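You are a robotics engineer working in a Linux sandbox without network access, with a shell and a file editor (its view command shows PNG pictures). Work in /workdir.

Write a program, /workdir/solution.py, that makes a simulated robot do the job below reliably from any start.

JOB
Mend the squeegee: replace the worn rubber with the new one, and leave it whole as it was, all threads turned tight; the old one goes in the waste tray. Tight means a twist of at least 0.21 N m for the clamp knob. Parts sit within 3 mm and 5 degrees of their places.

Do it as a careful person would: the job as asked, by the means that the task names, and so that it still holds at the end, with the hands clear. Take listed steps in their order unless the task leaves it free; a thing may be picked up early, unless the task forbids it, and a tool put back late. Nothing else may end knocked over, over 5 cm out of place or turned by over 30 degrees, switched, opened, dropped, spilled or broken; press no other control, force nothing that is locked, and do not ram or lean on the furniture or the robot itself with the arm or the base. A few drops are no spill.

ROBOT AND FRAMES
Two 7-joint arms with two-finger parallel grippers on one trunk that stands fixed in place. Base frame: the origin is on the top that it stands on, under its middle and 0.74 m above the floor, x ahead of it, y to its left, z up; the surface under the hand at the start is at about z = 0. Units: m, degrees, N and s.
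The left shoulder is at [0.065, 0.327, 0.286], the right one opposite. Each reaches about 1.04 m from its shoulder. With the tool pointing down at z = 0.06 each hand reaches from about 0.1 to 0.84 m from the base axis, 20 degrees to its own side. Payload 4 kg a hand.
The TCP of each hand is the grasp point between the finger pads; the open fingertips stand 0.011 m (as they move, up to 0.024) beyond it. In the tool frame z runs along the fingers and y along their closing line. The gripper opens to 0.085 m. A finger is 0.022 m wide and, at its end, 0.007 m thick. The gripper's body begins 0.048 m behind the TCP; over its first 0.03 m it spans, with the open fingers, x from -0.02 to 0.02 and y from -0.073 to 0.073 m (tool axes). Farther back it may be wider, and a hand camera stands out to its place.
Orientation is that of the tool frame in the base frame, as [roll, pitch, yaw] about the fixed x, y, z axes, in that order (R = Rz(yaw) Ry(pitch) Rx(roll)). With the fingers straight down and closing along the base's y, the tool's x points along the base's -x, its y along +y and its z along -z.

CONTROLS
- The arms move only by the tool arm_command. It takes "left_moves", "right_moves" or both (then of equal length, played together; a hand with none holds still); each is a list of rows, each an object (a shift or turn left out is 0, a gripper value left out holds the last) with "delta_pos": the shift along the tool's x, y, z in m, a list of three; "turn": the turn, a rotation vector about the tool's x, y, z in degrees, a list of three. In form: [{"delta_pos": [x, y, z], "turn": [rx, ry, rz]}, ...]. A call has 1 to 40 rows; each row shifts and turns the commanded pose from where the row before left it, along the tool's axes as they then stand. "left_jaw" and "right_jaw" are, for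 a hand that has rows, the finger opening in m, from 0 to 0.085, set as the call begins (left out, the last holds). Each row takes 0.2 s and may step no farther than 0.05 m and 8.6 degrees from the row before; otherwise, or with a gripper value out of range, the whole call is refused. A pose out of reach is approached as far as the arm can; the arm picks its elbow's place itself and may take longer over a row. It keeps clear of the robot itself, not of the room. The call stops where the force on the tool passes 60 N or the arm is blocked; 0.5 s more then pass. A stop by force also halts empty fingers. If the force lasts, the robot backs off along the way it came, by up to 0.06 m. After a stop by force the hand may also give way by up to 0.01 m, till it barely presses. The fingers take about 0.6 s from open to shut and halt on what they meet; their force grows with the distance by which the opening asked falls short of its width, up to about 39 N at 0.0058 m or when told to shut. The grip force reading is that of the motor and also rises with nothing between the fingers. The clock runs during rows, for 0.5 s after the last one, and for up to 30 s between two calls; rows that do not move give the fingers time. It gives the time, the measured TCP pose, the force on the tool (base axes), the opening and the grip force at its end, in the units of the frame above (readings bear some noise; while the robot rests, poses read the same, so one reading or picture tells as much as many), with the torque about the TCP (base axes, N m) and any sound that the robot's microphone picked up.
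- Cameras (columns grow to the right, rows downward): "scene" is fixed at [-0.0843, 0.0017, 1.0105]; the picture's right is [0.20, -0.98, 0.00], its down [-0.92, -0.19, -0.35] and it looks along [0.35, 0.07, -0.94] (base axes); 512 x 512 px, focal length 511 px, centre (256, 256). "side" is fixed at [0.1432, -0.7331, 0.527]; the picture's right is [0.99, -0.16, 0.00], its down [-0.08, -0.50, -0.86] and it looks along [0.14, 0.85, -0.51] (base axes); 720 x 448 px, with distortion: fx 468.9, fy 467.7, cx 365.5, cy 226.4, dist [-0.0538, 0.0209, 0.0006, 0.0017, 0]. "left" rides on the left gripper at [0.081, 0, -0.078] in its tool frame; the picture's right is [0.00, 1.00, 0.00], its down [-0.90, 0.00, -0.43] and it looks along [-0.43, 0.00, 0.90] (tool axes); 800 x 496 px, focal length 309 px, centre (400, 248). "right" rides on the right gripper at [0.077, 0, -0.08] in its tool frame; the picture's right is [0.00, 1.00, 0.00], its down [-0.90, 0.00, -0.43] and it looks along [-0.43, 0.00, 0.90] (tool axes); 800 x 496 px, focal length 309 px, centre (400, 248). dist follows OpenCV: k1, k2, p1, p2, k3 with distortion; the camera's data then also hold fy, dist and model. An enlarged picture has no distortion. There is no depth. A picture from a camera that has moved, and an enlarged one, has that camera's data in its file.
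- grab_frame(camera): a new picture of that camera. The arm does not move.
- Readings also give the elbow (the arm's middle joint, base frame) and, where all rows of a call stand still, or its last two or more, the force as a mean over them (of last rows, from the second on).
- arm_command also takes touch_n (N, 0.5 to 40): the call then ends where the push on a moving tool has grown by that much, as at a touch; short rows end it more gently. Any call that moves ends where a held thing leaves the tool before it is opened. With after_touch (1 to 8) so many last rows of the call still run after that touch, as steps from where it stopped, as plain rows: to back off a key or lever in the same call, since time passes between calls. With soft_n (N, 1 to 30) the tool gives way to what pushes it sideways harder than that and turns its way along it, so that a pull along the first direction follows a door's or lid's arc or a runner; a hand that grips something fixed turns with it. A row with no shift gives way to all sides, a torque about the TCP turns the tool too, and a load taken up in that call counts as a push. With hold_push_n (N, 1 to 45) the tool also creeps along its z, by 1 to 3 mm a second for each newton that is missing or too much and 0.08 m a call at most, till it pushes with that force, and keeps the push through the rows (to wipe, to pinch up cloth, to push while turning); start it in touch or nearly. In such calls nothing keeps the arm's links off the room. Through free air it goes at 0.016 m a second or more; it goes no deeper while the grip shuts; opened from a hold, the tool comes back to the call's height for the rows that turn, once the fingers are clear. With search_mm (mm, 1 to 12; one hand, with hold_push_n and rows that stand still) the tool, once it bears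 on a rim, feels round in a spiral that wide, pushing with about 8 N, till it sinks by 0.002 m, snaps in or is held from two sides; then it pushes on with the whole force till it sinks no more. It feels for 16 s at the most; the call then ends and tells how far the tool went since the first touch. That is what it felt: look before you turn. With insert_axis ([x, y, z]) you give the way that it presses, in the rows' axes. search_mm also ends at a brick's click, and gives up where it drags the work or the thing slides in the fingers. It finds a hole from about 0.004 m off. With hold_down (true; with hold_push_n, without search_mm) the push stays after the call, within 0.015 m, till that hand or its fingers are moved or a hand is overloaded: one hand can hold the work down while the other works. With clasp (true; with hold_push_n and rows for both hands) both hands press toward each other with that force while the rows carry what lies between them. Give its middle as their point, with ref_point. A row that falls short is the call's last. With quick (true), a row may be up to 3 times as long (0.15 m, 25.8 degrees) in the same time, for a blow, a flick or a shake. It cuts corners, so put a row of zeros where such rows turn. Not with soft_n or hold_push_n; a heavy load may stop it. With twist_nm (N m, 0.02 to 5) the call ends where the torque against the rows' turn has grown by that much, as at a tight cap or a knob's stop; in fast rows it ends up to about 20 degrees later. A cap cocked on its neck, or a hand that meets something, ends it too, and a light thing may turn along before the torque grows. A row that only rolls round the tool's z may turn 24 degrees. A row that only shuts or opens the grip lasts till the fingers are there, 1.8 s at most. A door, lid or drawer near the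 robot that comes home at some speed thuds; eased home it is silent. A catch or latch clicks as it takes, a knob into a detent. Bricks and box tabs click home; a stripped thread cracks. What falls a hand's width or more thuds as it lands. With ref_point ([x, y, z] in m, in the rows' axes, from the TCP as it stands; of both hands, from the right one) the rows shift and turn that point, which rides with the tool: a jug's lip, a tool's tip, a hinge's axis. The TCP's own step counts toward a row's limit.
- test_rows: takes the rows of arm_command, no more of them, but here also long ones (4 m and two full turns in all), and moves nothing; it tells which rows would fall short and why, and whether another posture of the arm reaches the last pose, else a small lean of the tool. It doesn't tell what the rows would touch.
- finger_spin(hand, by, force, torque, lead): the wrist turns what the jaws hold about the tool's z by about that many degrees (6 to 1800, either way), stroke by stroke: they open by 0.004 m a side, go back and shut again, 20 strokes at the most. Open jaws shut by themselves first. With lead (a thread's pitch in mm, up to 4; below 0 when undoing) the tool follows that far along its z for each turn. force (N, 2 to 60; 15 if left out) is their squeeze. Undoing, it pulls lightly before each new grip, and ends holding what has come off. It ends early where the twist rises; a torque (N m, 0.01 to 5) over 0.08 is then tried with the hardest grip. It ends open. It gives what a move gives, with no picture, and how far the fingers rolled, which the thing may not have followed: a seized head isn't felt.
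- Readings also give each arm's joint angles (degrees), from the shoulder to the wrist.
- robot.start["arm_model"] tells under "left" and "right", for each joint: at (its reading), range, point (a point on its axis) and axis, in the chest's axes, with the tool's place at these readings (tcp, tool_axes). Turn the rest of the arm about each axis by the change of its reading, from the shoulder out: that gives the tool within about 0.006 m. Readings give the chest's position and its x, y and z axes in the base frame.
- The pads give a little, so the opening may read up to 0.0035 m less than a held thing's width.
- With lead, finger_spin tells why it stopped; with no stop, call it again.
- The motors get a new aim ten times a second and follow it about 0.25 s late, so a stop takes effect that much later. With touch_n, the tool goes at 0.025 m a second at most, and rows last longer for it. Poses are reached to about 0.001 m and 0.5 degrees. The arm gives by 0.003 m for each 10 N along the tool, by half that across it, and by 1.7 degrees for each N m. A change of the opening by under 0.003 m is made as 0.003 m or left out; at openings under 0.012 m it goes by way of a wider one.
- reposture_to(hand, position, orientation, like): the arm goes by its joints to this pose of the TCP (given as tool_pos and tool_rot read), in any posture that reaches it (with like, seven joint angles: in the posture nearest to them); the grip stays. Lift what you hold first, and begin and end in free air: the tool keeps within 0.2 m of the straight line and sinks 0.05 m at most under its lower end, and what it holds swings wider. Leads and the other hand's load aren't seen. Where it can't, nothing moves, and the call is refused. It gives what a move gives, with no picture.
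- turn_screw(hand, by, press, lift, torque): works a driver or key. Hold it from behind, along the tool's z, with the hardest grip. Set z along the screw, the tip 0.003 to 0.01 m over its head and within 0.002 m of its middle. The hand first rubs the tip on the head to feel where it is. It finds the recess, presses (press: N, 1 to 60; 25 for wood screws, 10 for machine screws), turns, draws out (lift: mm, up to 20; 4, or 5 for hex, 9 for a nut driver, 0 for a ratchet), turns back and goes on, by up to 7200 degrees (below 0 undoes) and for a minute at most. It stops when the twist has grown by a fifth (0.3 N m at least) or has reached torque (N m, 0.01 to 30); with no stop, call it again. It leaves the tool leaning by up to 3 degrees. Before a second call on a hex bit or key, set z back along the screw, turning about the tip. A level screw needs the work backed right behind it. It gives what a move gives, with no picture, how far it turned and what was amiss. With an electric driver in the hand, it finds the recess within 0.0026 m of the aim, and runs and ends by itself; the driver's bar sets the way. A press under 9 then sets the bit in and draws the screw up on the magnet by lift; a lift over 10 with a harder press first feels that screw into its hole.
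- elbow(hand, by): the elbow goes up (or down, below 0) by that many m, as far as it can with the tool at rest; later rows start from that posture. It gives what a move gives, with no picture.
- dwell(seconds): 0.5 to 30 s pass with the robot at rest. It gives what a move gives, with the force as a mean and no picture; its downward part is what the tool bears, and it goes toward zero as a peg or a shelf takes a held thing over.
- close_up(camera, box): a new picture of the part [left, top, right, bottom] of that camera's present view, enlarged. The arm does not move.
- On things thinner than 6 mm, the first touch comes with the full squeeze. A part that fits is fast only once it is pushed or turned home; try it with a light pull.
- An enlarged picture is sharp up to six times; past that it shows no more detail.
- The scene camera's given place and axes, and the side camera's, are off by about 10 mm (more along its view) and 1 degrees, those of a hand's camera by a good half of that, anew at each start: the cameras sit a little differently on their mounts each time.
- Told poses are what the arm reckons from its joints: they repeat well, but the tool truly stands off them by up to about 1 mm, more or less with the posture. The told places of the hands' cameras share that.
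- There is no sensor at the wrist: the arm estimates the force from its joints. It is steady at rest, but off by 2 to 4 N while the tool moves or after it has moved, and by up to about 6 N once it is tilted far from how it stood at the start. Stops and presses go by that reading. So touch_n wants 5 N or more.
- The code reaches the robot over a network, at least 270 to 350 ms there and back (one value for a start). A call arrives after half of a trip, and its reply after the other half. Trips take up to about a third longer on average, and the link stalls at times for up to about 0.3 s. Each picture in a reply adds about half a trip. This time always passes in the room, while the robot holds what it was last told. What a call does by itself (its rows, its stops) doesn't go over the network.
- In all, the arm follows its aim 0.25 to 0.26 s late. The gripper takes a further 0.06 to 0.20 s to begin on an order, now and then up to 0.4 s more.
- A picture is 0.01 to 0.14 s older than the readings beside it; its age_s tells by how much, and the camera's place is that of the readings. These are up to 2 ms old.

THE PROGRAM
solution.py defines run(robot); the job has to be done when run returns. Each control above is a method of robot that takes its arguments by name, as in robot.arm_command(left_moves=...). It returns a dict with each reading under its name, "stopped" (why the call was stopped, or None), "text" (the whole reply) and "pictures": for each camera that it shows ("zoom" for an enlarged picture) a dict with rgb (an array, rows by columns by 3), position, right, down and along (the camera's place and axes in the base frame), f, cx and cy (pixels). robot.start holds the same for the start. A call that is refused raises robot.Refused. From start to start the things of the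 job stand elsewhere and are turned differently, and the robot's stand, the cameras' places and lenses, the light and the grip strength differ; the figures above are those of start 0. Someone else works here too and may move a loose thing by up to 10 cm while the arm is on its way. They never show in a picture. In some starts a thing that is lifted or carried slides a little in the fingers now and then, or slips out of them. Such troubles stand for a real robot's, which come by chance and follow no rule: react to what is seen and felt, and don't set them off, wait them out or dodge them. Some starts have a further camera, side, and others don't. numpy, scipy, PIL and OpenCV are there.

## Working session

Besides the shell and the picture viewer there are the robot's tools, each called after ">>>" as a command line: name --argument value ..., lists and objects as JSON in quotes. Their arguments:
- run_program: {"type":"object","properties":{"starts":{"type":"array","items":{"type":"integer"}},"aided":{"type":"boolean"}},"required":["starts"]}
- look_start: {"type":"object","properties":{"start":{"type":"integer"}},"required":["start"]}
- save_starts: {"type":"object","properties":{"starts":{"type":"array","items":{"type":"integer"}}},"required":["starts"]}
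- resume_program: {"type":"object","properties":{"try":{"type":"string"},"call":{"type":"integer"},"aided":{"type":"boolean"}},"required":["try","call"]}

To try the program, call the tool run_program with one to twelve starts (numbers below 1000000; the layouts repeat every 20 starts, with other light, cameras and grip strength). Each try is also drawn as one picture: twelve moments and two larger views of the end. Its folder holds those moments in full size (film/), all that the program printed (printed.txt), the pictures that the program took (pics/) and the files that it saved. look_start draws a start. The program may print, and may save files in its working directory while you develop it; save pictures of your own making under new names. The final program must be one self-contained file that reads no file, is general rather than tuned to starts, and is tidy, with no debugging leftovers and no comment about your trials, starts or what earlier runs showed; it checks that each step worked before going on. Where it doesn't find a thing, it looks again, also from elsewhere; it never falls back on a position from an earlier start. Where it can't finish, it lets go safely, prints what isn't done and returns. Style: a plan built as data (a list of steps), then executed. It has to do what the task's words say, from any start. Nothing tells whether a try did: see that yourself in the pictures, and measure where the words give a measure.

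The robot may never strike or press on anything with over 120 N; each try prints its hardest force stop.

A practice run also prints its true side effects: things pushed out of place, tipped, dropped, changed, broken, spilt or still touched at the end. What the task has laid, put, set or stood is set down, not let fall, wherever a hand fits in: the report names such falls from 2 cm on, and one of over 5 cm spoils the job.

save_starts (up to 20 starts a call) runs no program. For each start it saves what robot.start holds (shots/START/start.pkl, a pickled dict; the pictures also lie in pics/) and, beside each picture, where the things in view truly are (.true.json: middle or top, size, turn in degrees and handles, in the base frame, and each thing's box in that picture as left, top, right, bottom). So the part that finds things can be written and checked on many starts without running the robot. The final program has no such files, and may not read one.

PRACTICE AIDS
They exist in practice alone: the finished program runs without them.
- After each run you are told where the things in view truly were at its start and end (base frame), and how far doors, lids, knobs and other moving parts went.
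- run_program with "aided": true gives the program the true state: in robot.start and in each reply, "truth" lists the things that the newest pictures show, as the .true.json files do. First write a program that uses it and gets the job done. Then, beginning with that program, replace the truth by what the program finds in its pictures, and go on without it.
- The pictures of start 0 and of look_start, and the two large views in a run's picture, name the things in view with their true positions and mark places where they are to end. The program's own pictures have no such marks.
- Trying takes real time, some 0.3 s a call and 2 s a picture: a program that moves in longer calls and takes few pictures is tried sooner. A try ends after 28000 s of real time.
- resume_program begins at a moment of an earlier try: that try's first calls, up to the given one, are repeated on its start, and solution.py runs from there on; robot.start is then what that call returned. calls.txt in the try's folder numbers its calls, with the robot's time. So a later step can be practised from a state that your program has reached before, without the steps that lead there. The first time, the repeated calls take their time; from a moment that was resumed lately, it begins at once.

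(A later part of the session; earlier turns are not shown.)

View /workdir/runs/028_start9/film.png

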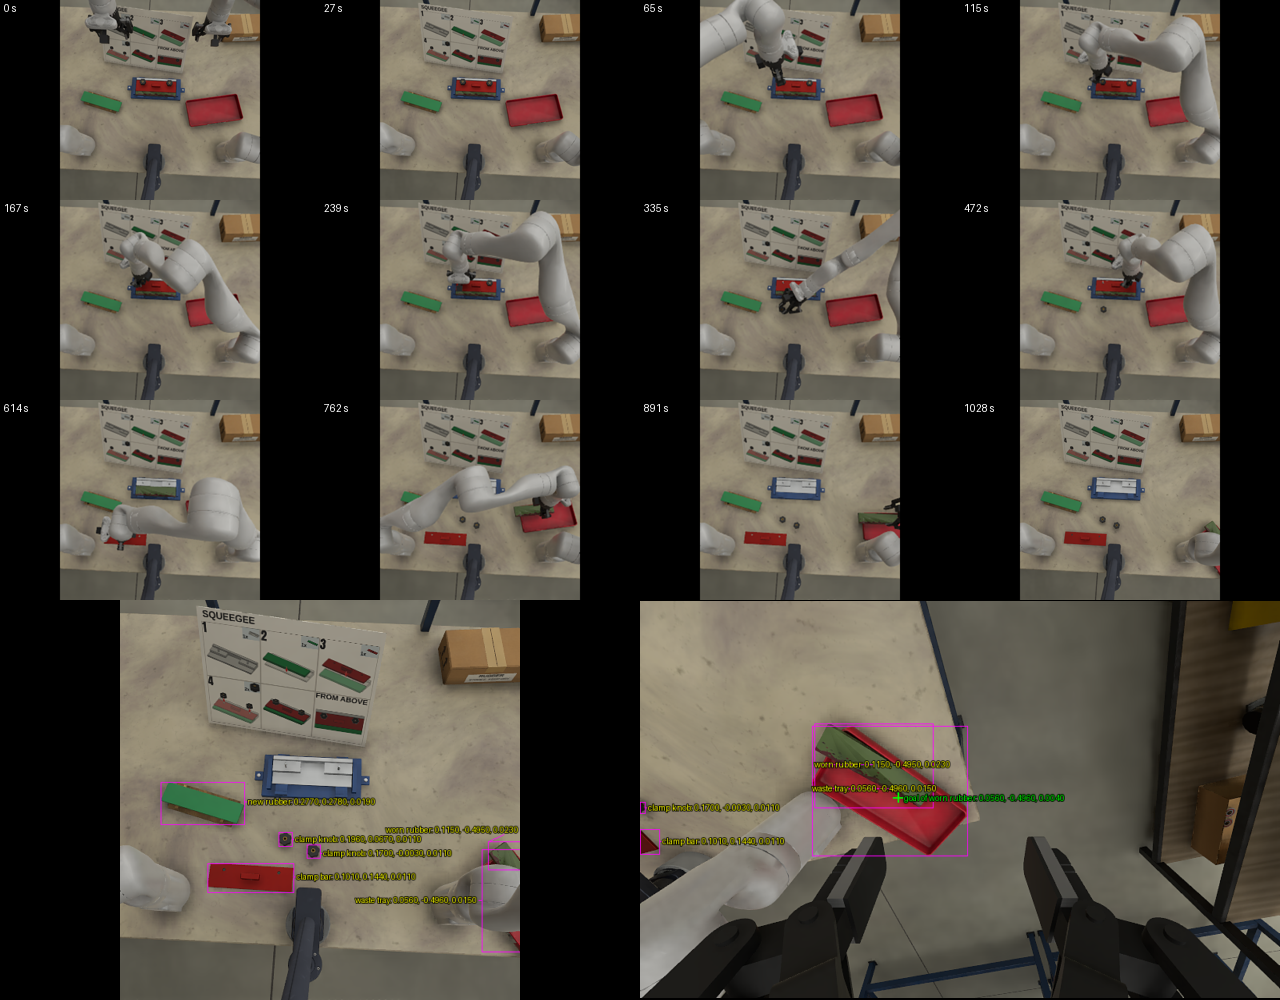

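```bash
cd /workdir; cat src/a_parts.py src/b_vision.py
```

```text
"""Mend the squeegee: take it apart, swap the rubber and clamp it together again.

Lengths are in metres and angles in degrees, in the robot's base frame. The squeegee's own
frame has x along it and y from the rubber towards the holder's back wall.
"""
from collections import namedtuple
from functools import lru_cache
from itertools import islice, product

import cv2
import numpy as np
from scipy.ndimage import gaussian_filter1d
from scipy.optimize import least_squares, minimize
from scipy.spatial import ConvexHull
from scipy.spatial.transform import Rotation

# ------------------------------------------------------------------------------------ the things

# A flat, oblong thing. Its colour is a range of log(red / green) and of log(blue / green), its
# tint is the mix of channels in which it stands out, and its fray is the width of a ragged edge.
Slab = namedtuple("Slab", "name length width thickness colour tint fray", defaults=(None, None, 0.0))

NEW_RUBBER = Slab("new rubber", 0.2, 0.05, 0.01, ((-9, -0.42), (-9, -0.2)), (-0.5, 1, -0.5))
WORN_RUBBER = Slab("worn rubber", 0.2, 0.05, 0.01, ((-0.42, 0.03), (-9, -0.33)), (-0.5, 1, -0.5), 0.007)
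BAR = Slab("clamp bar", 0.1995, 0.0565, 0.005, ((0.85, 9), (-9, 0.03)), (1, -1, 0))
TRAY = Slab("waste tray", 0.26, 0.13, 0.03, ((0.65, 9), (-0.1, 9)), (1, -1, 0))
FIXTURE = Slab("fixture", 0.3, 0.115, 0.02, ((-9, -0.06), (0.16, 9)))
KNOB = Slab("knob", 0.032, 0.032, 0.021, ((-0.25, 0.25), (-0.3, 0.25)))
REST = Slab("rest", 0.17, 0.07, 0.014)
BLOCK = Slab("block on the bar", 0.045, 0.016, 0.016)
BRASS = (0.03, 0.6), (-9, -0.58)

# How a part is gripped: its width there, the opening on the way in, how far the fingertips go
# below its top and how far off its middle they take it. A slab's first grip is its usual one;
# the others get it out of a tight place.
Grip = namedtuple("Grip", "width opening depth aside")

KNOB_GRIP = Grip(0.031, 0.046, 0.0125, 0.0)
BAR_GRIPS = Grip(0.014, 0.04, -0.002, 0.008), Grip(0.0555, 0.072, 0.0042, 0.078)
RUBBER_GRIPS = [Grip(0.048, 0.066, 0.009, aside) for aside in (0.008, -0.035, 0.07, -0.07)]

STUD_X, STUD_Y, STUD_TOP, STUD_RADIUS, STUD_TIP_RADIUS = 0.066, 0.008, 0.049, 0.003, 0.00205
FIXTURE_Y = -0.011
SLOT_Y, SLOT_TOP = -0.0303, 0.03
BAR_Y, BAR_TOP = -0.006, 0.0345
KNOB_TOP, KNOB_LOOSE_TOP, KNOB_HEAD, RING_RADIUS = 0.055, 0.0615, 0.012, 0.00445
THREAD_PITCH, THREAD_ANGLE, TIGHT_NM = 0.001, 2160, 0.21
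TRAY_FLOOR = 0.004

# The fixture with the bare holder as boxes: x, y, top, length and width.
FIXTURE_BOXES = ((0, FIXTURE_Y, 0.031, FIXTURE.length, FIXTURE.width), (0, FIXTURE_Y, 0.01, 0.35, 0.03),
                 (0, 0.03, 0.04, 0.2, 0.01), (-STUD_X, STUD_Y, STUD_TOP, 0.004, 0.004),
                 (STUD_X, STUD_Y, STUD_TOP, 0.004, 0.004))

# A knob's head, hub and ring as cylinders: radius, top, bottom and whether it is of brass.
KNOB_CYLINDERS = (0.015, 0, -0.013, False), (0.007, -0.013, -0.021, True), (RING_RADIUS, 0.0002, 0, True)

UP = np.array([0.0, 0.0, 1.0])


class Trouble(Exception):
    """A step did not work."""


class OutOfReach(Trouble):
    """Neither arm can make a move."""


def unit(angle):
    return np.array([np.cos(np.radians(angle)), np.sin(np.radians(angle)), 0.0])


def heading(vector):
    return np.degrees(np.arctan2(vector[1], vector[0]))


def wrap(angle, period=360):
    return (angle + period / 2) % period - period / 2


def at(point, z):
    return np.array([point[0], point[1], z])


def apart(a, b):
    """The level distance between two points."""
    return np.hypot(a[0] - b[0], a[1] - b[1])


@lru_cache(maxsize=4096)
def rotation(yaw, pitch, roll):
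    return Rotation.from_euler("ZXY", [yaw, roll, pitch], degrees=True).as_matrix()


class Place(namedtuple("Place", "p yaw pitch roll", defaults=(0.0, 0.0))):
    """A point, a heading and the slopes along and across that heading.

    For a thing, the point is the middle of its top and x runs along it. For a tool, the point is
    the TCP, x is the way its camera looks and z runs up the fingers. The yaw is not wrapped, so
    it also tells how far the wrist is wound.
    """

    @classmethod
    def of(cls, p, axes, near_yaw):
        yaw, roll, pitch = Rotation.from_matrix(axes).as_euler("ZXY", degrees=True)
        return cls(p, near_yaw + wrap(yaw - near_yaw), pitch, roll)

    @property
    def axes(self):
        return rotation(self.yaw, self.pitch, self.roll)

    @property
    def slope(self):
        return np.degrees(np.arccos(np.clip(self.axes[2, 2], -1, 1)))

    def point(self, x, y, z=0.0):
        return self.p + self.axes @ [x, y, z]

    def points(self, local):
        return self.p + local @ self.axes.T

    def local(self, points):
        return (points - self.p) @ self.axes

    def carrying(self, inner):
        """The place of something that is given in this frame."""
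        return Place.of(self.point(*inner.p), self.axes @ inner.axes, self.yaw + inner.yaw)

    def inverse(self):
        return Place.of(-self.p @ self.axes, self.axes.T, -self.yaw)

    def headed(self, yaw):
        """The same oblong, described from the end whose heading is nearest to this one."""
        halves = round((yaw - self.yaw) / 180)
        sign = -1 if halves % 2 else 1
        return Place(self.p, self.yaw + 180 * halves, sign * self.pitch, sign * self.roll)

    def shifted(self, shift):
        return self._replace(p=self.p + shift)

    def backed(self, distance):
        return self._replace(p=self.point(0, 0, distance))

    def turned(self, angle):
        return self._replace(yaw=self.yaw + angle)

    def raised(self, z):
        return self._replace(p=at(self.p, max(self.p[2], z)))

    def angle_to(self, other):
        return np.linalg.norm(np.subtract(self[1:], other[1:]))

    def near(self, other, distance, angle):
        return np.linalg.norm(self.p - other.p) < distance and self.angle_to(other) < angle

    def way_to(self, other, step, turn):
        """Places on the straight way to another, no farther apart than a step and a turn."""
        count = int(max(np.linalg.norm(other.p - self.p) / step, self.angle_to(other) / turn)) + 1
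        return [Place(*[old + (new - old) * index / count for old, new in zip(self, other)])
                for index in range(1, count + 1)]


class Box(namedtuple("Box", "place length width")):
    """An oblong block that reaches from the bench up to its place."""

    @property
    def corners(self):
        return self.place.points(np.array(list(product((-0.5, 0.5), (-0.5, 0.5), (0,)))) * [self.length, self.width, 0])

    def gap(self, points):
        """How far points lie beside it."""
        beyond = np.abs(self.place.local(points)[..., :2]) - [self.length / 2, self.width / 2]
        return np.linalg.norm(np.maximum(beyond, 0), axis=-1)


def headroom(points, boxes, margin):
    """How high points are over the bench and over the boxes that come within a margin of them."""
    return points[..., 2] - np.max([(box.gap(points) < margin) * box.place.p[2] for box in boxes], axis=0)

# ---------------------------------------------------------------------------------------- seeing

# How freely a fit may depart from its guess in x, y, z, yaw, pitch and roll.
LEVEL = np.array([1, 1, 2e-6, 1e3, 2e-3, 2e-3])
HELD = np.array([1, 1, 0.02, 1e3, 10, 2e-3])
FREE = np.array([1, 1, 0.02, 1e3, 10, 10])


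def fingertip(opening):
    """How far the fingertips stand beyond the TCP."""
    return np.sqrt(0.057 ** 2 - (opening / 2 - 0.006) ** 2) - 0.033


class View:
    """A picture with its camera; for a hand's camera also the tool's pose and opening."""

    def __init__(self, picture, correction=np.zeros(6)):
        self.rgb = picture["rgb"].astype(np.float32)
        self.focal = picture["f"]
        self.centre = np.array([picture["cx"], picture["cy"]]) - 0.5
        told = np.array([picture["right"], picture["down"], picture["along"]]).T
        self.told = Rotation.from_matrix(told).as_matrix(), np.array(picture["position"])
        self.tool = None
        self.correct(correction)

    def correct(self, correction):
        """Turn and shift the camera on its mount."""
        axes, eye = self.told
        self.axes = axes @ Rotation.from_rotvec(correction[:3]).as_matrix()
        self.eye = eye + axes @ correction[3:]

    def pixel(self, points):
        seen = (points - self.eye) @ self.axes
        return self.centre + self.focal * seen[..., :2] / np.maximum(seen[..., 2:], 1e-3)

    def ray(self, pixels):
        slope = (pixels - self.centre) / self.focal
        return np.concatenate([slope, np.ones_like(slope[..., :1])], -1) @ self.axes.T

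    def on_level(self, pixels, z):
        ray = self.ray(pixels)
        return self.eye + ray * (z - self.eye[2]) / np.minimum(ray[..., 2:], -0.05)

    def relevel(self, points, z):
        """Where the lines of sight to these points meet another level."""
        return self.on_level(self.pixel(points), z)

    def sample(self, points):
        pixels = self.pixel(points).astype(np.float32)
        return cv2.remap(self.rgb, pixels[..., 0], pixels[..., 1], cv2.INTER_LINEAR)

    def shows(self, points):
        """Which points lie in the picture and not behind the fingers."""
        pixels = self.pixel(points)
        shown = np.all((pixels > 2) & (pixels < np.array(self.rgb.shape[1::-1]) - 3), axis=-1)
        if self.tool:
            pose, opening = self.tool
            eye, points = pose.local(self.eye), pose.local(points)
            for face in np.linspace(-0.013, 0.013, 7):
                share = (face - eye[0]) / np.maximum(points[..., 0] - eye[0], 1e-6)
                _, y, z = np.moveaxis(eye + share[..., None] * (points - eye), -1, 0)
                solid = ((np.abs(y) > opening / 2 - 0.002) | (z > 0.044)) & (np.abs(y) < 0.08)
                shown &= ~((share < 1.02) & solid & (z > -fingertip(opening) - 0.004))
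        return shown

    def mask(self, colour):
        return has_colour(cv2.GaussianBlur(self.rgb, (0, 0), 0.8), colour)


def has_colour(rgb, colour):
    logs = np.log(rgb + 4)
    (red_low, red_high), (blue_low, blue_high) = colour
    red, blue = logs[..., 0] - logs[..., 1], logs[..., 2] - logs[..., 1]
    return (red > red_low) & (red < red_high) & (blue > blue_low) & (blue < blue_high)


def lattice(place, half_length, half_width, spacing):
    x = np.arange(-half_length, half_length + spacing / 2, spacing)
    y = np.arange(-half_width, half_width + spacing / 2, spacing)
    return place.points(np.stack(np.broadcast_arrays(x[None, :], y[:, None], 0.0), axis=-1))


def edge_offsets(view, points, normals, reach, tint):
    """Where along each normal the tint falls most steeply, and how steeply."""
    steps = np.linspace(-1, 1, 41) * np.reshape(reach, (-1, 1))
    profile = view.sample(points[:, None] + normals[:, None] * steps[..., None]) @ np.array(tint, float)
    fall = -gaussian_filter1d(np.maximum(profile, 0), 2.0, axis=1, order=1, mode="nearest")
    peak = fall.argmax(axis=1)[:, None]
    weight = np.maximum(fall - 0.5 * fall.max(axis=1, keepdims=True), 0) * (np.abs(np.arange(41) - peak) <= 6)
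    return (weight * steps).sum(axis=1) / (weight.sum(axis=1) + 1e-9), fall.max(axis=1)


def blobs(view, slab, level, join=0.004):
    """Patches of a slab's colour as (place, length, width), supposing that they lie at this level."""
    size = 2 * int(join * view.focal / (view.eye[2] - level) / 2) + 1
    mask = cv2.morphologyEx(view.mask(slab.colour).astype(np.uint8), cv2.MORPH_OPEN, np.ones((2, 2), np.uint8))
    mask = cv2.morphologyEx(mask, cv2.MORPH_CLOSE, np.ones((size, size), np.uint8))
    found = []
    for contour in cv2.findContours(mask, cv2.RETR_EXTERNAL, cv2.CHAIN_APPROX_NONE)[0]:
        if len(contour) < 30:
            continue
        outline = view.on_level(contour[:, 0] - 0.5, level)[:, :2].astype(np.float32)
        middle, sides, angle = cv2.minAreaRect(outline)
        if min(sides) > 0.015 and max(sides) > 0.04:
            found.append((Place(at(middle, level), angle + 90 * (sides[1] > sides[0])), max(sides), min(sides)))
    return found


def slab_outline(slab):
    """Points round a slab's top, their normals and their sides: front, one end, back, other end."""
    along, across = np.linspace(-0.46, 0.46, 40) * slab.length, np.linspace(-0.36, 0.36, 16) * slab.width
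    outline, normals, sides = [], [], []
    for sign, y in ((-1, slab.fray - slab.width / 2), (1, slab.width / 2)):
        outline += [(x, y, 0) for x in along] + [(sign * slab.length / 2, y, 0) for y in across]
        normals += [(0, sign, 0)] * len(along) + [(sign, 0, 0)] * len(across)
        sides += [1 + sign] * len(along) + [2 + sign] * len(across)
    return np.array(outline), np.array(normals, float), np.array(sides)


def fit_slab(views, slab, guess, leeway):
    """Fit the outline of a slab's top to some views; None unless the outline is really there."""
    outline, normals, sides = slab_outline(slab)
    frayed = (sides == 0) & (slab.fray > 0)
    start, place = np.hstack(guess), guess

    for reach in (0.012, 0.005, 0.002):
        points, outward = place.points(outline), normals @ place.axes.T
        shown, used, eyes, rays = np.zeros(4), [], [], []
        for view in views:
            offsets, steepness = edge_offsets(view, points, outward, np.maximum(reach, 0.8 * slab.fray * frayed), slab.tint)
            visible = view.shows(points)
            clear = np.flatnonzero(visible & (steepness > 0.3))
            shown += np.bincount(sides[visible], minlength=4)
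            used += list(clear)
            eyes += [view.eye] * len(clear)
            rays += list(view.ray(view.pixel(points + outward * offsets[:, None]))[clear])
        if len(used) < 25:
            return None
        used, eyes, rays = np.array(used), np.array(eyes), np.array(rays)

        def misses(values):
            trial = Place(values[:3], *values[3:])
            starts, ways = trial.local(eyes), rays @ trial.axes
            hits = starts - ways * (starts[:, 2:] / ways[:, 2:])
            return ((hits - outline[used]) * normals[used]).sum(axis=1) * np.where(frayed[used], 0.12, 1)

        fit = least_squares(lambda values: np.r_[misses(values), (values - start) / leeway * 2e-4] * 8 / reach,
                            np.hstack(place), loss="cauchy", x_scale=[1e-3] * 3 + [0.5] * 3, max_nfev=40)
        place = Place(fit.x[:3], *fit.x[3:])

    good = np.abs(misses(fit.x)) < max(0.0006, 0.7 * np.linalg.norm(place.p - views[0].eye) / views[0].focal)
    counts = np.bincount(sides[used][good], minlength=4)
    whole = min(counts[0], counts[2]) >= 8 and max(counts[1], counts[3]) >= 7 and np.all(counts >= 0.4 * shown - 2)
    return place if whole and counts.sum() > 0.62 * shown.sum() else None


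def rough_slabs(view, slab, level):
    """Patches of about a slab's size, of which a part may be hidden."""
    return [place for place, length, width in blobs(view, slab, level)
            if 0.55 < length / slab.length < 1.35 and 0.6 < width / slab.width < 1.45]


def find_slab(view, slab, last):
    """A slab near where it last was, however it lies now; or None."""
    guesses, level = [last], last.p[2]
    for rough, length, _ in sorted(blobs(view, slab, level), key=lambda blob: apart(blob[0].p, last.p)):
        rough, height = rough.headed(last.yaw), view.eye[2] - (view.eye[2] - level) * slab.length / length
        if -0.01 < height < 0.09:
            guesses.append(Place(view.relevel(rough.p, height), rough.yaw))
        guesses += [Place(rough.point(end * (slab.length - length) / 2, 0), rough.yaw) for end in (-1, 1)]
    for roll, guess in product((0,) if slab is TRAY else (0, -30, 30), guesses):
        place = fit_slab([view], slab, guess._replace(roll=guess.roll + roll), LEVEL if slab is TRAY else FREE)
        if place and -0.005 < place.p[2] < 0.08 and place.slope < 50 and apart(place.p, last.p) < 0.15:
            return place
    return None


def bar_heading(view, bar):
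    """The bar's place, headed the other way if a hole shows that is not on the side of its y."""
    dips = []
    for side in (1, -1):
        spots = np.array([[bar.point(end * x, side * (STUD_Y - BAR_Y)) for x in (STUD_X, 0.085)] for end in (-1, 1)])
        redness = view.sample(spots) @ np.array(BAR.tint, float)
        dips.append(((1 - redness[:, 0] / np.maximum(redness[:, 1], 1)) * view.shows(spots).all(axis=1)).max())
    return bar.headed(bar.yaw + 180) if dips[1] > dips[0] + 0.3 else bar


def fit_circle(view, centre, radius, reach, tint):
    """The middle and radius of a bright disc, and the part of its rim that was seen."""
    normals = np.array([unit(angle) for angle in np.arange(0, 360, 7.5)])
    for _ in range(2):
        offsets, steepness = edge_offsets(view, centre + normals * radius, normals, reach, tint)
        fit = least_squares(lambda v: (normals[:, :2] @ v[:2] + v[2] - offsets) / 1e-4, np.zeros(3),
                            loss="cauchy", x_scale=1e-3)
        centre = centre + at(fit.x, 0)
    return centre, radius + fit.x[2], np.mean((np.abs(fit.fun) < 3) & (steepness > 0.3))


def annulus(inner, outer, spacing):
    half = int(outer / spacing) + 1
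    radii = np.hypot(*np.mgrid[-half:half + 1, -half:half + 1]) * spacing
    kernel = ((radii >= inner) & (radii < outer)).astype(np.float32)
    return kernel / kernel.sum()


def find_rings(view, near, reach):
    """The brass rings of upright knobs whose tops are about level with a point, the clearest first."""
    spacing = 0.0004 if reach < 0.06 else 0.0007
    points = lattice(Place(near, 0), reach + 0.012, reach + 0.012, spacing)
    rgb = view.sample(points)
    brass = rgb[..., :2].min(axis=-1) - rgb[..., 2]
    ring, head = annulus(0.0032, 0.0044, spacing), annulus(0.0062, 0.0108, spacing)
    score = cv2.filter2D(brass, -1, ring) - 2 * cv2.filter2D(np.abs(brass), -1, head)
    score[cv2.filter2D(rgb[..., 0], -1, ring) < 1.4 * cv2.filter2D(rgb[..., 0], -1, head)] = 0
    found = []
    while score.max() > 5 and len(found) < 4:
        peak = points[np.unravel_index(score.argmax(), score.shape)]
        score[np.linalg.norm(points - peak, axis=-1) < 0.015] = 0
        centre, radius, seen = fit_circle(view, peak, RING_RADIUS, 0.0014, (0.6, 0.4, 0))
        if seen > 0.6 and abs(radius - RING_RADIUS) < 0.0007:
            found.append(centre)
    return found


def knob_colours(view, points, head=None):
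    """How much the points of a lattice look like a knob's dark head, and like its brass.

    If it is told which of them lie on the head, its shadow can be told from it as well.
    """
    rgb = cv2.GaussianBlur(view.sample(points), (0, 0), 0.6)
    grey, brass = has_colour(rgb, KNOB.colour), has_colour(rgb, BRASS)
    brightness, limit = rgb.max(axis=-1), np.median(view.rgb[::8, ::8].max(axis=-1)) / 2
    if head is not None and np.any(head & grey & (brightness < limit)):
        limit = min(limit, 1.1 * np.percentile(brightness[head & grey & (brightness < limit)], 85))
    return np.stack([np.clip(3 - 2 * brightness / limit, 0, 1) * grey, brass]) * view.shows(points)


def find_lumps(views, near, reach, levels):
    """Patches of a knob's colours and size, at whichever level the views agree best, the clearest first."""
    spacing, scores = 0.001, []
    inside, outside = annulus(0, 0.013, spacing), annulus(0.02, 0.026, spacing)
    points = np.array([lattice(Place(at(near, z), 0), reach + 0.025, reach + 0.025, spacing) for z in levels])
    for plane in points:
        dark, brass = np.mean([knob_colours(view, plane) for view in views], axis=0)
        head = cv2.filter2D(dark, -1, inside)
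        scores.append(head + np.minimum(cv2.filter2D(brass, -1, inside), head) - cv2.filter2D(dark, -1, outside))
    scores, found = np.array(scores) * (apart(points.T, near).T < reach), []
    while scores.max() > 0.58:
        found.append(points[np.unravel_index(scores.argmax(), scores.shape)])
        scores[apart(views[0].relevel(points, found[-1][2]).T, found[-1]).T < 0.026] = 0
    return found


def draw_knob(place, eye, rays):
    """Which lines of sight meet the dark of a knob, and which its brass."""
    start, ways = place.local(eye), rays @ place.axes
    square = (ways[:, :2] ** 2).sum(axis=1)
    middle = -ways[:, :2] @ start[:2] / square
    nearest, colours = np.full(len(rays), np.inf), np.zeros((2, len(rays)))
    for radius, top, bottom, brass in KNOB_CYLINDERS:
        half = np.sqrt(np.maximum(middle ** 2 - (start[:2] @ start[:2] - radius ** 2) / square, 0))
        faces = (np.array([[top], [bottom]]) - start[2]) / ways[:, 2]
        enter = np.maximum(middle - half, faces.min(axis=0))
        hit = enter < np.minimum(np.minimum(middle + half, faces.max(axis=0)), nearest)
        nearest[hit], colours[:, hit] = enter[hit], [[not brass], [brass]]
    return colours


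def fit_knob(views, middle):
    """The place of a knob whose head is near a point: of the ways it can lie, the one that looks most like it.

    However it lies, some of its brass shows; without that the answer is None.
    """
    points = lattice(Place(middle, 0), 0.028, 0.028, 0.0007)
    head = np.linalg.norm(points - middle, axis=-1) < 0.011
    sights = [(view.eye, (points - view.eye)[view.shows(points)]) for view in views]
    seen = np.hstack([knob_colours(view, points, head)[:, view.shows(points)] for view in views])
    if seen[1].sum() < 20:
        return None

    def lying(values, pitch):
        return Place(middle + values[:3] * 0.004, values[3] * 20, pitch).backed(KNOB_HEAD / 2)

    def mismatch(values, pitch):
        drawn = np.hstack([draw_knob(lying(values, pitch), *sight) for sight in sights])
        match = 2 * ((drawn * seen).sum(axis=1) @ [1, 3]) / ((drawn + seen).sum(axis=1) @ [1, 3])
        return 0.002 * values[:3] @ values[:3] - match - 0.015 * (pitch == 0)

    fits = []
    for pitch in (0, 42, 90, 120, 180):
        for yaw in range(0, 360 if pitch % 180 else 1, 60):
            start = np.array([0, 0, 0, yaw / 20])
            options = {"initial_simplex": start + np.eye(5, 4), "xatol": 0.05, "fatol": 0.002}
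            fits.append((minimize(mismatch, start, (pitch,), "Nelder-Mead", options=options), pitch))
    fit, pitch = min(fits, key=lambda each: each[0].fun)
    return lying(fit.x, pitch)


def crossing(views, points):
    """Where the lines of sight of two views to their points meet, and by how much they miss."""
    first, second = [point - view.eye for view, point in zip(views, points)]
    lengths = np.linalg.lstsq(np.c_[first, -second], views[1].eye - views[0].eye, rcond=None)[0]
    one, other = views[0].eye + first * lengths[0], views[1].eye + second * lengths[1]
    return (one + other) / 2, np.linalg.norm(one - other)


def find_knobs(views, near, reach):
    """The knobs near a point that two views agree on; an upright one is placed by its ring if that shows."""
    lumps = find_lumps(views, near, reach, (0.015, 0.03, 0.045, 0.058))
    found = [place for place in (fit_knob(views, lump) for lump in lumps) if place]
    levels = (near[2], KNOB.thickness, 0.045, KNOB_LOOSE_TOP)
    for rings in product(*[[ring for z in levels for ring in find_rings(view, at(near, z), reach)] for view in views]):
        top, miss = crossing(views, rings)
        tumbled = any(place.pitch and np.linalg.norm(place.point(0, 0, -KNOB.thickness / 2) - top) < 0.018 for place in found)
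        if miss < 0.0015 and 0.015 < top[2] < 0.08 and not tumbled:
            found = [place for place in found if apart(place.p, top) > 0.015] + [Place(top, 0.0)]
    return found


def find_stud(view, near, reach=0.003):
    """The bright tip of a stud, or None."""
    spacing = 0.0002
    points = lattice(Place(near, 0), reach + 0.004, reach + 0.004, spacing)
    grey = view.sample(points)[..., 1]
    rim = annulus(STUD_TIP_RADIUS + 0.0001, STUD_TIP_RADIUS + 0.0008, spacing)
    tip = cv2.filter2D(grey, -1, annulus(0, STUD_TIP_RADIUS - 0.0003, spacing))
    rows, columns = np.indices(rim.shape) - len(rim) // 2
    quarters = [rim * (np.cos(np.arctan2(rows, columns) - angle) > 0.7) for angle in np.arange(8) * np.pi / 4]
    contrast = np.array([tip - cv2.filter2D(grey, -1, quarter / quarter.sum()) for quarter in quarters])
    score = (0.2 * contrast.mean(axis=0) + contrast.min(axis=0)) * (np.linalg.norm(points - near, axis=-1) < reach)
    if score.max() < 3:
        return None
    peak = points[np.unravel_index(score.argmax(), score.shape)]
    centre, radius, seen = fit_circle(view, peak, STUD_TIP_RADIUS, 0.0008, (0, 1, 0))
    return centre if seen > 0.6 and abs(radius - STUD_TIP_RADIUS) < 0.0005 else None


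def find_stud_over_bar(view, near):
    """The end of a stud against the red of the bar, or None."""
    spacing = 0.0002
    points = lattice(Place(near, 0), 0.008, 0.008, spacing)
    red = has_colour(view.sample(points), BAR.colour).astype(np.float32)
    rim, end = annulus(STUD_RADIUS, STUD_RADIUS + 0.0005, spacing), annulus(0, STUD_RADIUS, spacing)
    score = (cv2.filter2D(red, -1, rim) - 4 * cv2.filter2D(red, -1, end)) * (np.linalg.norm(points - near, axis=-1) < 0.004)
    return points[np.unravel_index(score.argmax(), score.shape)] if score.max() > 0.35 else None


def holder_from(ends):
    """The squeegee's frame, from the two knobs or studs in the order of its x."""
    yaw = heading(ends[1] - ends[0])
    return Place(at((ends[0] + ends[1]) / 2 - STUD_Y * unit(yaw + 90), 0), yaw)


def find_fixture(view):
    """The squeegee's frame, roughly: a blue oblong round a red bar, the rubber at its front."""
    for place, length, width in blobs(view, FIXTURE, FIXTURE.thickness, join=0.012):
        if not (0.22 < length < 0.33 and 0.085 < width < 0.145):
            continue
        for bar, bar_length, _ in blobs(view, BAR._replace(colour=((0.85, 9), (-9, 9))), BAR_TOP):
            if apart(bar.p, place.p) < 0.04 and 0.17 < bar_length < 0.23:
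                points = lattice(bar, 0.09, 0.05, 0.002)
                worn = has_colour(view.sample(points), WORN_RUBBER.colour)
                if worn.sum() > 20:
                    yaw = bar.yaw + 180 * (bar.local(points[worn])[:, 1].mean() > 0)
                    return Place(at(bar.p - BAR_Y * unit(yaw + 90), 0), wrap(yaw))
    return None


def solve_mount(sightings, knobs):
    """The correction of a camera's mount that makes all its sightings of the two knobs agree."""
    def misses(values):
        errors = []
        for view, index, pixel in sightings:
            view.correct(values[:6])
            errors += list(view.on_level(pixel, KNOB_TOP)[:2] - values[6:].reshape(2, 2)[index])
        return np.r_[np.array(errors) / 0.0004, values[:3] / 0.007, values[3:6] / [0.005, 0.005, 0.008]]

    fit = least_squares(misses, np.r_[np.zeros(6), knobs[0][:2], knobs[1][:2]], x_scale=1e-3)
    return fit.x[:6], [at(xy, KNOB_TOP) for xy in fit.x[6:].reshape(2, 2)], np.abs(fit.fun[:-6]).max() * 0.0004
```

```bash
cd /workdir; cat src/c_motion.py
```

```text
# ---------------------------------------------------------------------------------------- moving

SHOULDER, WRIST_LENGTH = np.array([0.065, 0.327, 0.286]), 0.3095
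PERCH_RADIUS, PERCH_Z, TRAVEL_Z = 0.33, 0.36, 0.11
POSTURE = 5, 0, 90, 0, 85, 60  # the joints after the first, at a perch
STROKE = 120
STILL = {"delta_pos": [0.0, 0.0, 0.0]}
FLIP = np.diag([-1.0, 1.0, -1.0])  # between the robot's tool axes and those of a Place

# Outer points of the hand's camera, the gripper's body and the wrist.
GRIPPER = np.array([(x, side * y, z) for side in (-1, 1) for x, y, z in (
    (-0.1, 0.025, 0.06), (-0.02, 0.073, 0.048), (0.02, 0.073, 0.048), (0.038, 0.02, 0.085),
    (0.045, 0.03, 0.2), (0.045, 0.03, 0.35))])
WRIST_AXIS = np.array([(0, 0, z) for z in (0.1, 0.2, 0.3)])

# The foot of the scene camera's pole, between the arms.
STAND = Box(Place(0.11 * UP, 0), 0.146, 0.056), Box(Place(0.11 * UP, 0), 0.09, 0.09)


def finger_corners(grip, opening):
    """The outer corners of the fingertips, in the tool's frame."""
    half = opening / 2 + 0.007
    return np.array(list(product((-0.011, 0.011), (-half, half), (-fingertip(grip.width),))))


class Hand:
    """One arm with its gripper and camera. Every move starts from the measured pose."""

    def __init__(self, robot, name):
        self.robot, self.name = robot, name
        self.side = 1 if name == "left" else -1
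        self.shoulder = SHOULDER * [1, self.side, 1]
        self.pose = Place(None, 360.0 * self.side * (robot.start[f"{name}_joint angles"][6] < 0))
        self.correction, self.offset = np.zeros(6), np.zeros(3)
        self.perched = False
        self.idle_twists = [0.0]
        self.read(robot.start)
        view = View(robot.start["pictures"][name])
        self.lens = view.focal, np.array(view.rgb.shape[1::-1])
        self.mount = self.pose.local(view.eye), self.pose.axes.T @ view.axes

    def read(self, reply):
        """Note the readings of a reply; returns why its call was stopped, if it was."""
        axes = Rotation.from_euler("xyz", reply[f"{self.name}_tool_rot"], degrees=True).as_matrix()
        self.pose = Place.of(reply[f"{self.name}_tool_pos"] - self.offset, axes @ FLIP, self.pose.yaw)
        self.opening = reply[f"{self.name}_grip_width"]
        self.joints = np.array(reply[f"{self.name}_joint angles"])
        self.twist = reply[f"{self.name}_ft_torque"][2]
        return reply.get("stopped")

    def look(self, around=None, margin=0.03):
        """A view from this hand's camera, enlarged round some points if they are given."""
        self.read(self.robot.dwell(seconds=0.5))
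        if around is None:
            picture = self.robot.grab_frame(camera=self.name)["pictures"][self.name]
        else:
            picture = self.robot.close_up(camera=self.name, box=self.box(around, margin))["pictures"]["zoom"]
        # The camera is placed by the arm's reading at rest, so that what it sees is what the hand meets.
        view = View({**picture, "position": self.pose.point(*self.mount[0])}, self.correction)
        view.tool = self.pose, self.opening
        return view

    def box(self, points, margin):
        """The part of the picture that holds these points and a margin round them."""
        focal, size = self.lens
        seen = (self.pose.local(np.atleast_2d(points)) - self.mount[0]) @ self.mount[1]
        seen = Rotation.from_rotvec(-self.correction[:3]).apply(seen - self.correction[3:])
        depth = np.maximum(seen[:, 2:], 0.05)
        pixels = np.clip(size / 2 + focal * seen[:, :2] / depth, 42, size - 42)
        border = np.maximum(focal * margin / depth, 42)
        corners = np.r_[np.maximum((pixels - border).min(axis=0), 0), np.minimum((pixels + border).max(axis=0), size)]
        return [int(value) for value in corners]

    def bearing(self, point):
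        return heading(point - self.shoulder)

    def strain(self, pose):
        """How awkward a pose is for this arm; infinite where it is out of reach or too near an arm's column."""
        wrist = pose.point(0, 0, WRIST_LENGTH)
        stretch = np.linalg.norm(wrist - self.shoulder)
        wind = self.side * (pose.yaw - self.bearing(wrist)) - 180
        if not (0.245 < stretch < 0.73 and -190 < wind < 160):
            return np.inf
        body, other = pose.points(GRIPPER).T, self.shoulder * [1, -1, 1]
        room = min(apart(body, self.shoulder).min() - 0.05, apart(body, other).min() - 0.06,
                   apart(pose.points(WRIST_AXIS).T, other).min() - 0.12)
        if room < 0:
            return np.inf
        return ((max(0.3 - stretch, stretch - 0.68, 0) / 0.02) ** 2 + (max(-135 - wind, wind - 80, 0) / 25) ** 2
                + (max(0.035 - room, 0) / 0.015) ** 2)

    def perch(self, bearing):
        """A pose high over everything, on a circle round the shoulder."""
        return Place(at(self.shoulder + PERCH_RADIUS * unit(bearing), PERCH_Z), bearing + self.side * 120)

    def arc(self, first, last):
        return [self.perch(bearing) for bearing in np.linspace(first, last, int(abs(last - first) / 40) + 2)]

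    def route(self, goal):
        """The poses on the way to a goal: up, across and down."""
        if self.perched:
            return self.arc(self.bearing(self.pose.p), self.bearing(goal.p)) + [goal.raised(TRAVEL_Z), goal]
        if goal._replace(p=at(goal.p, self.pose.p[2])).near(self.pose, 0.008, 8):
            return [goal]
        return [self.pose.raised(TRAVEL_Z), goal.raised(TRAVEL_Z), goal]

    def rows(self, poses, step, turn=7.5):
        way = [self.pose]
        for pose in poses:
            way += way[-1].way_to(pose, step, turn)
        return [{"delta_pos": (FLIP @ old.local(new.p)).tolist(),
                 "turn": (FLIP @ Rotation.from_matrix(old.axes.T @ new.axes).as_rotvec(degrees=True)).tolist()}
                for old, new in zip(way, way[1:])]

    def can_reach(self, goal, *further):
        """Whether the arm can travel to a goal, and from there straight on through further poses."""
        poses = [self.pose, *self.route(goal), *further]
        poses = [pose for last, pose in zip(poses, poses[1:]) if not pose.near(last, 0.002, 1)]
        try:
            reply = self.robot.test_rows(**{f"{self.name}_moves": self.rows(poses, 1.0, 90) or [STILL]})
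        except self.robot.Refused:
            return False
        return "fall short" not in reply["text"]

    def play(self, rows, jaw=None, **options):
        """Run rows; returns why they were stopped, if they were."""
        options[f"{self.name}_moves"] = rows
        if jaw is not None:
            options[f"{self.name}_jaw"] = jaw
        stopped = self.read(self.robot.arm_command(**options))
        if stopped and "left the tool" in stopped:
            self.opening = 0.0
            raise Trouble("what the hand held has slipped out")
        return stopped

    def play_through(self, rows, jaw=None):
        """Run rows that nothing should stop, in calls that turn by less than half a turn."""
        for first in range(0, len(rows), 22):
            stopped = self.play(rows[first:first + 22], None if first else jaw)
            if stopped:
                raise Trouble(stopped)

    def move(self, *poses, step=0.04, rests=1, jaw=None):
        self.play_through(self.rows(poses, step) + [STILL] * rests, jaw)
        if not self.pose.near(poses[-1], 0.015, 5):
            raise Trouble(f"the {self.name} hand fell short of its goal")

    def settle(self, pose):
        """Move to a pose as exactly as the arm can."""
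        for _ in range(2):
            if not self.pose.near(pose, 0.0005, 0.4):
                self.move(pose, step=0.02, rests=3)

    def travel(self, goal, jaw=None):
        poses, self.perched = self.route(goal), False
        for pose in poses:
            if not self.pose.near(pose, 0.004, 1):
                self.move(pose, jaw=jaw)
        if jaw is not None and abs(self.opening - jaw) > 0.003:
            self.set_jaw(jaw)

    def straighten(self):
        """From high over the bench, take the nearest perch with the elbow up and the wrist unwound."""
        bearing = self.bearing(self.pose.p)
        pose = self.perch(bearing)
        reply = self.robot.reposture_to(hand=self.name, position=pose.p.tolist(), like=[-self.side * bearing, *POSTURE],
                                        orientation=[180, 0, wrap(pose.yaw + 180)])
        self.pose, self.perched = pose, True
        self.read(reply)

    def glide(self, poses):
        """Pass through poses in free air, as far as the arm can."""
        for pose in poses:
            if not self.pose.near(pose, 0.01, 3):
                self.play_through(self.rows([pose], 0.045) + [STILL])

    def retire(self, bearing):
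        """Go up and out of the way, and straighten the arm if it has got twisted."""
        if not self.perched:
            self.glide([self.pose.raised(TRAVEL_Z), self.perch(self.bearing(self.pose.p))])
            if self.pose.p[2] > 0.25 and np.abs(self.joints[3:] - POSTURE[2:]).max() > 35:
                self.straighten()
        self.glide(self.arc(self.bearing(self.pose.p), bearing))
        self.perched = True

    def lower(self, pose, force, step):
        """Go down to a pose till something bears; returns the distance that is left."""
        left = np.linalg.norm(self.pose.p - pose.p)
        for _ in range(4):
            self.play(self.rows([pose], step)[:40], touch_n=force)
            before, left = left, np.linalg.norm(self.pose.p - pose.p)
            if left < 0.006 or before - left < 0.001:
                break
        return left

    def set_jaw(self, opening):
        self.play([STILL], opening)

    def roll(self, angle, jaw=None, rise=0.0):
        """Turn about the tool's axis; a positive angle undoes a thread."""
        count = int(abs(angle) / 24.001) + 1
        rows = [{"delta_pos": [0.0, 0.0, -rise / count], "turn": [0.0, 0.0, -angle / count]}] * count
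        self.play_through([STILL] * (jaw is not None) + rows, jaw)

    def stroke(self, angle):
        """Shut on a knob, turn it along its thread, open and go back; returns the twist that was felt."""
        self.roll(angle, 0.0, THREAD_PITCH * angle / 360)
        twist, width = self.twist, self.opening
        self.roll(-angle, KNOB_GRIP.opening - 0.004)
        if abs(width - KNOB_GRIP.width) > 0.005:
            raise Trouble("the fingers missed the knob")
        return twist
```

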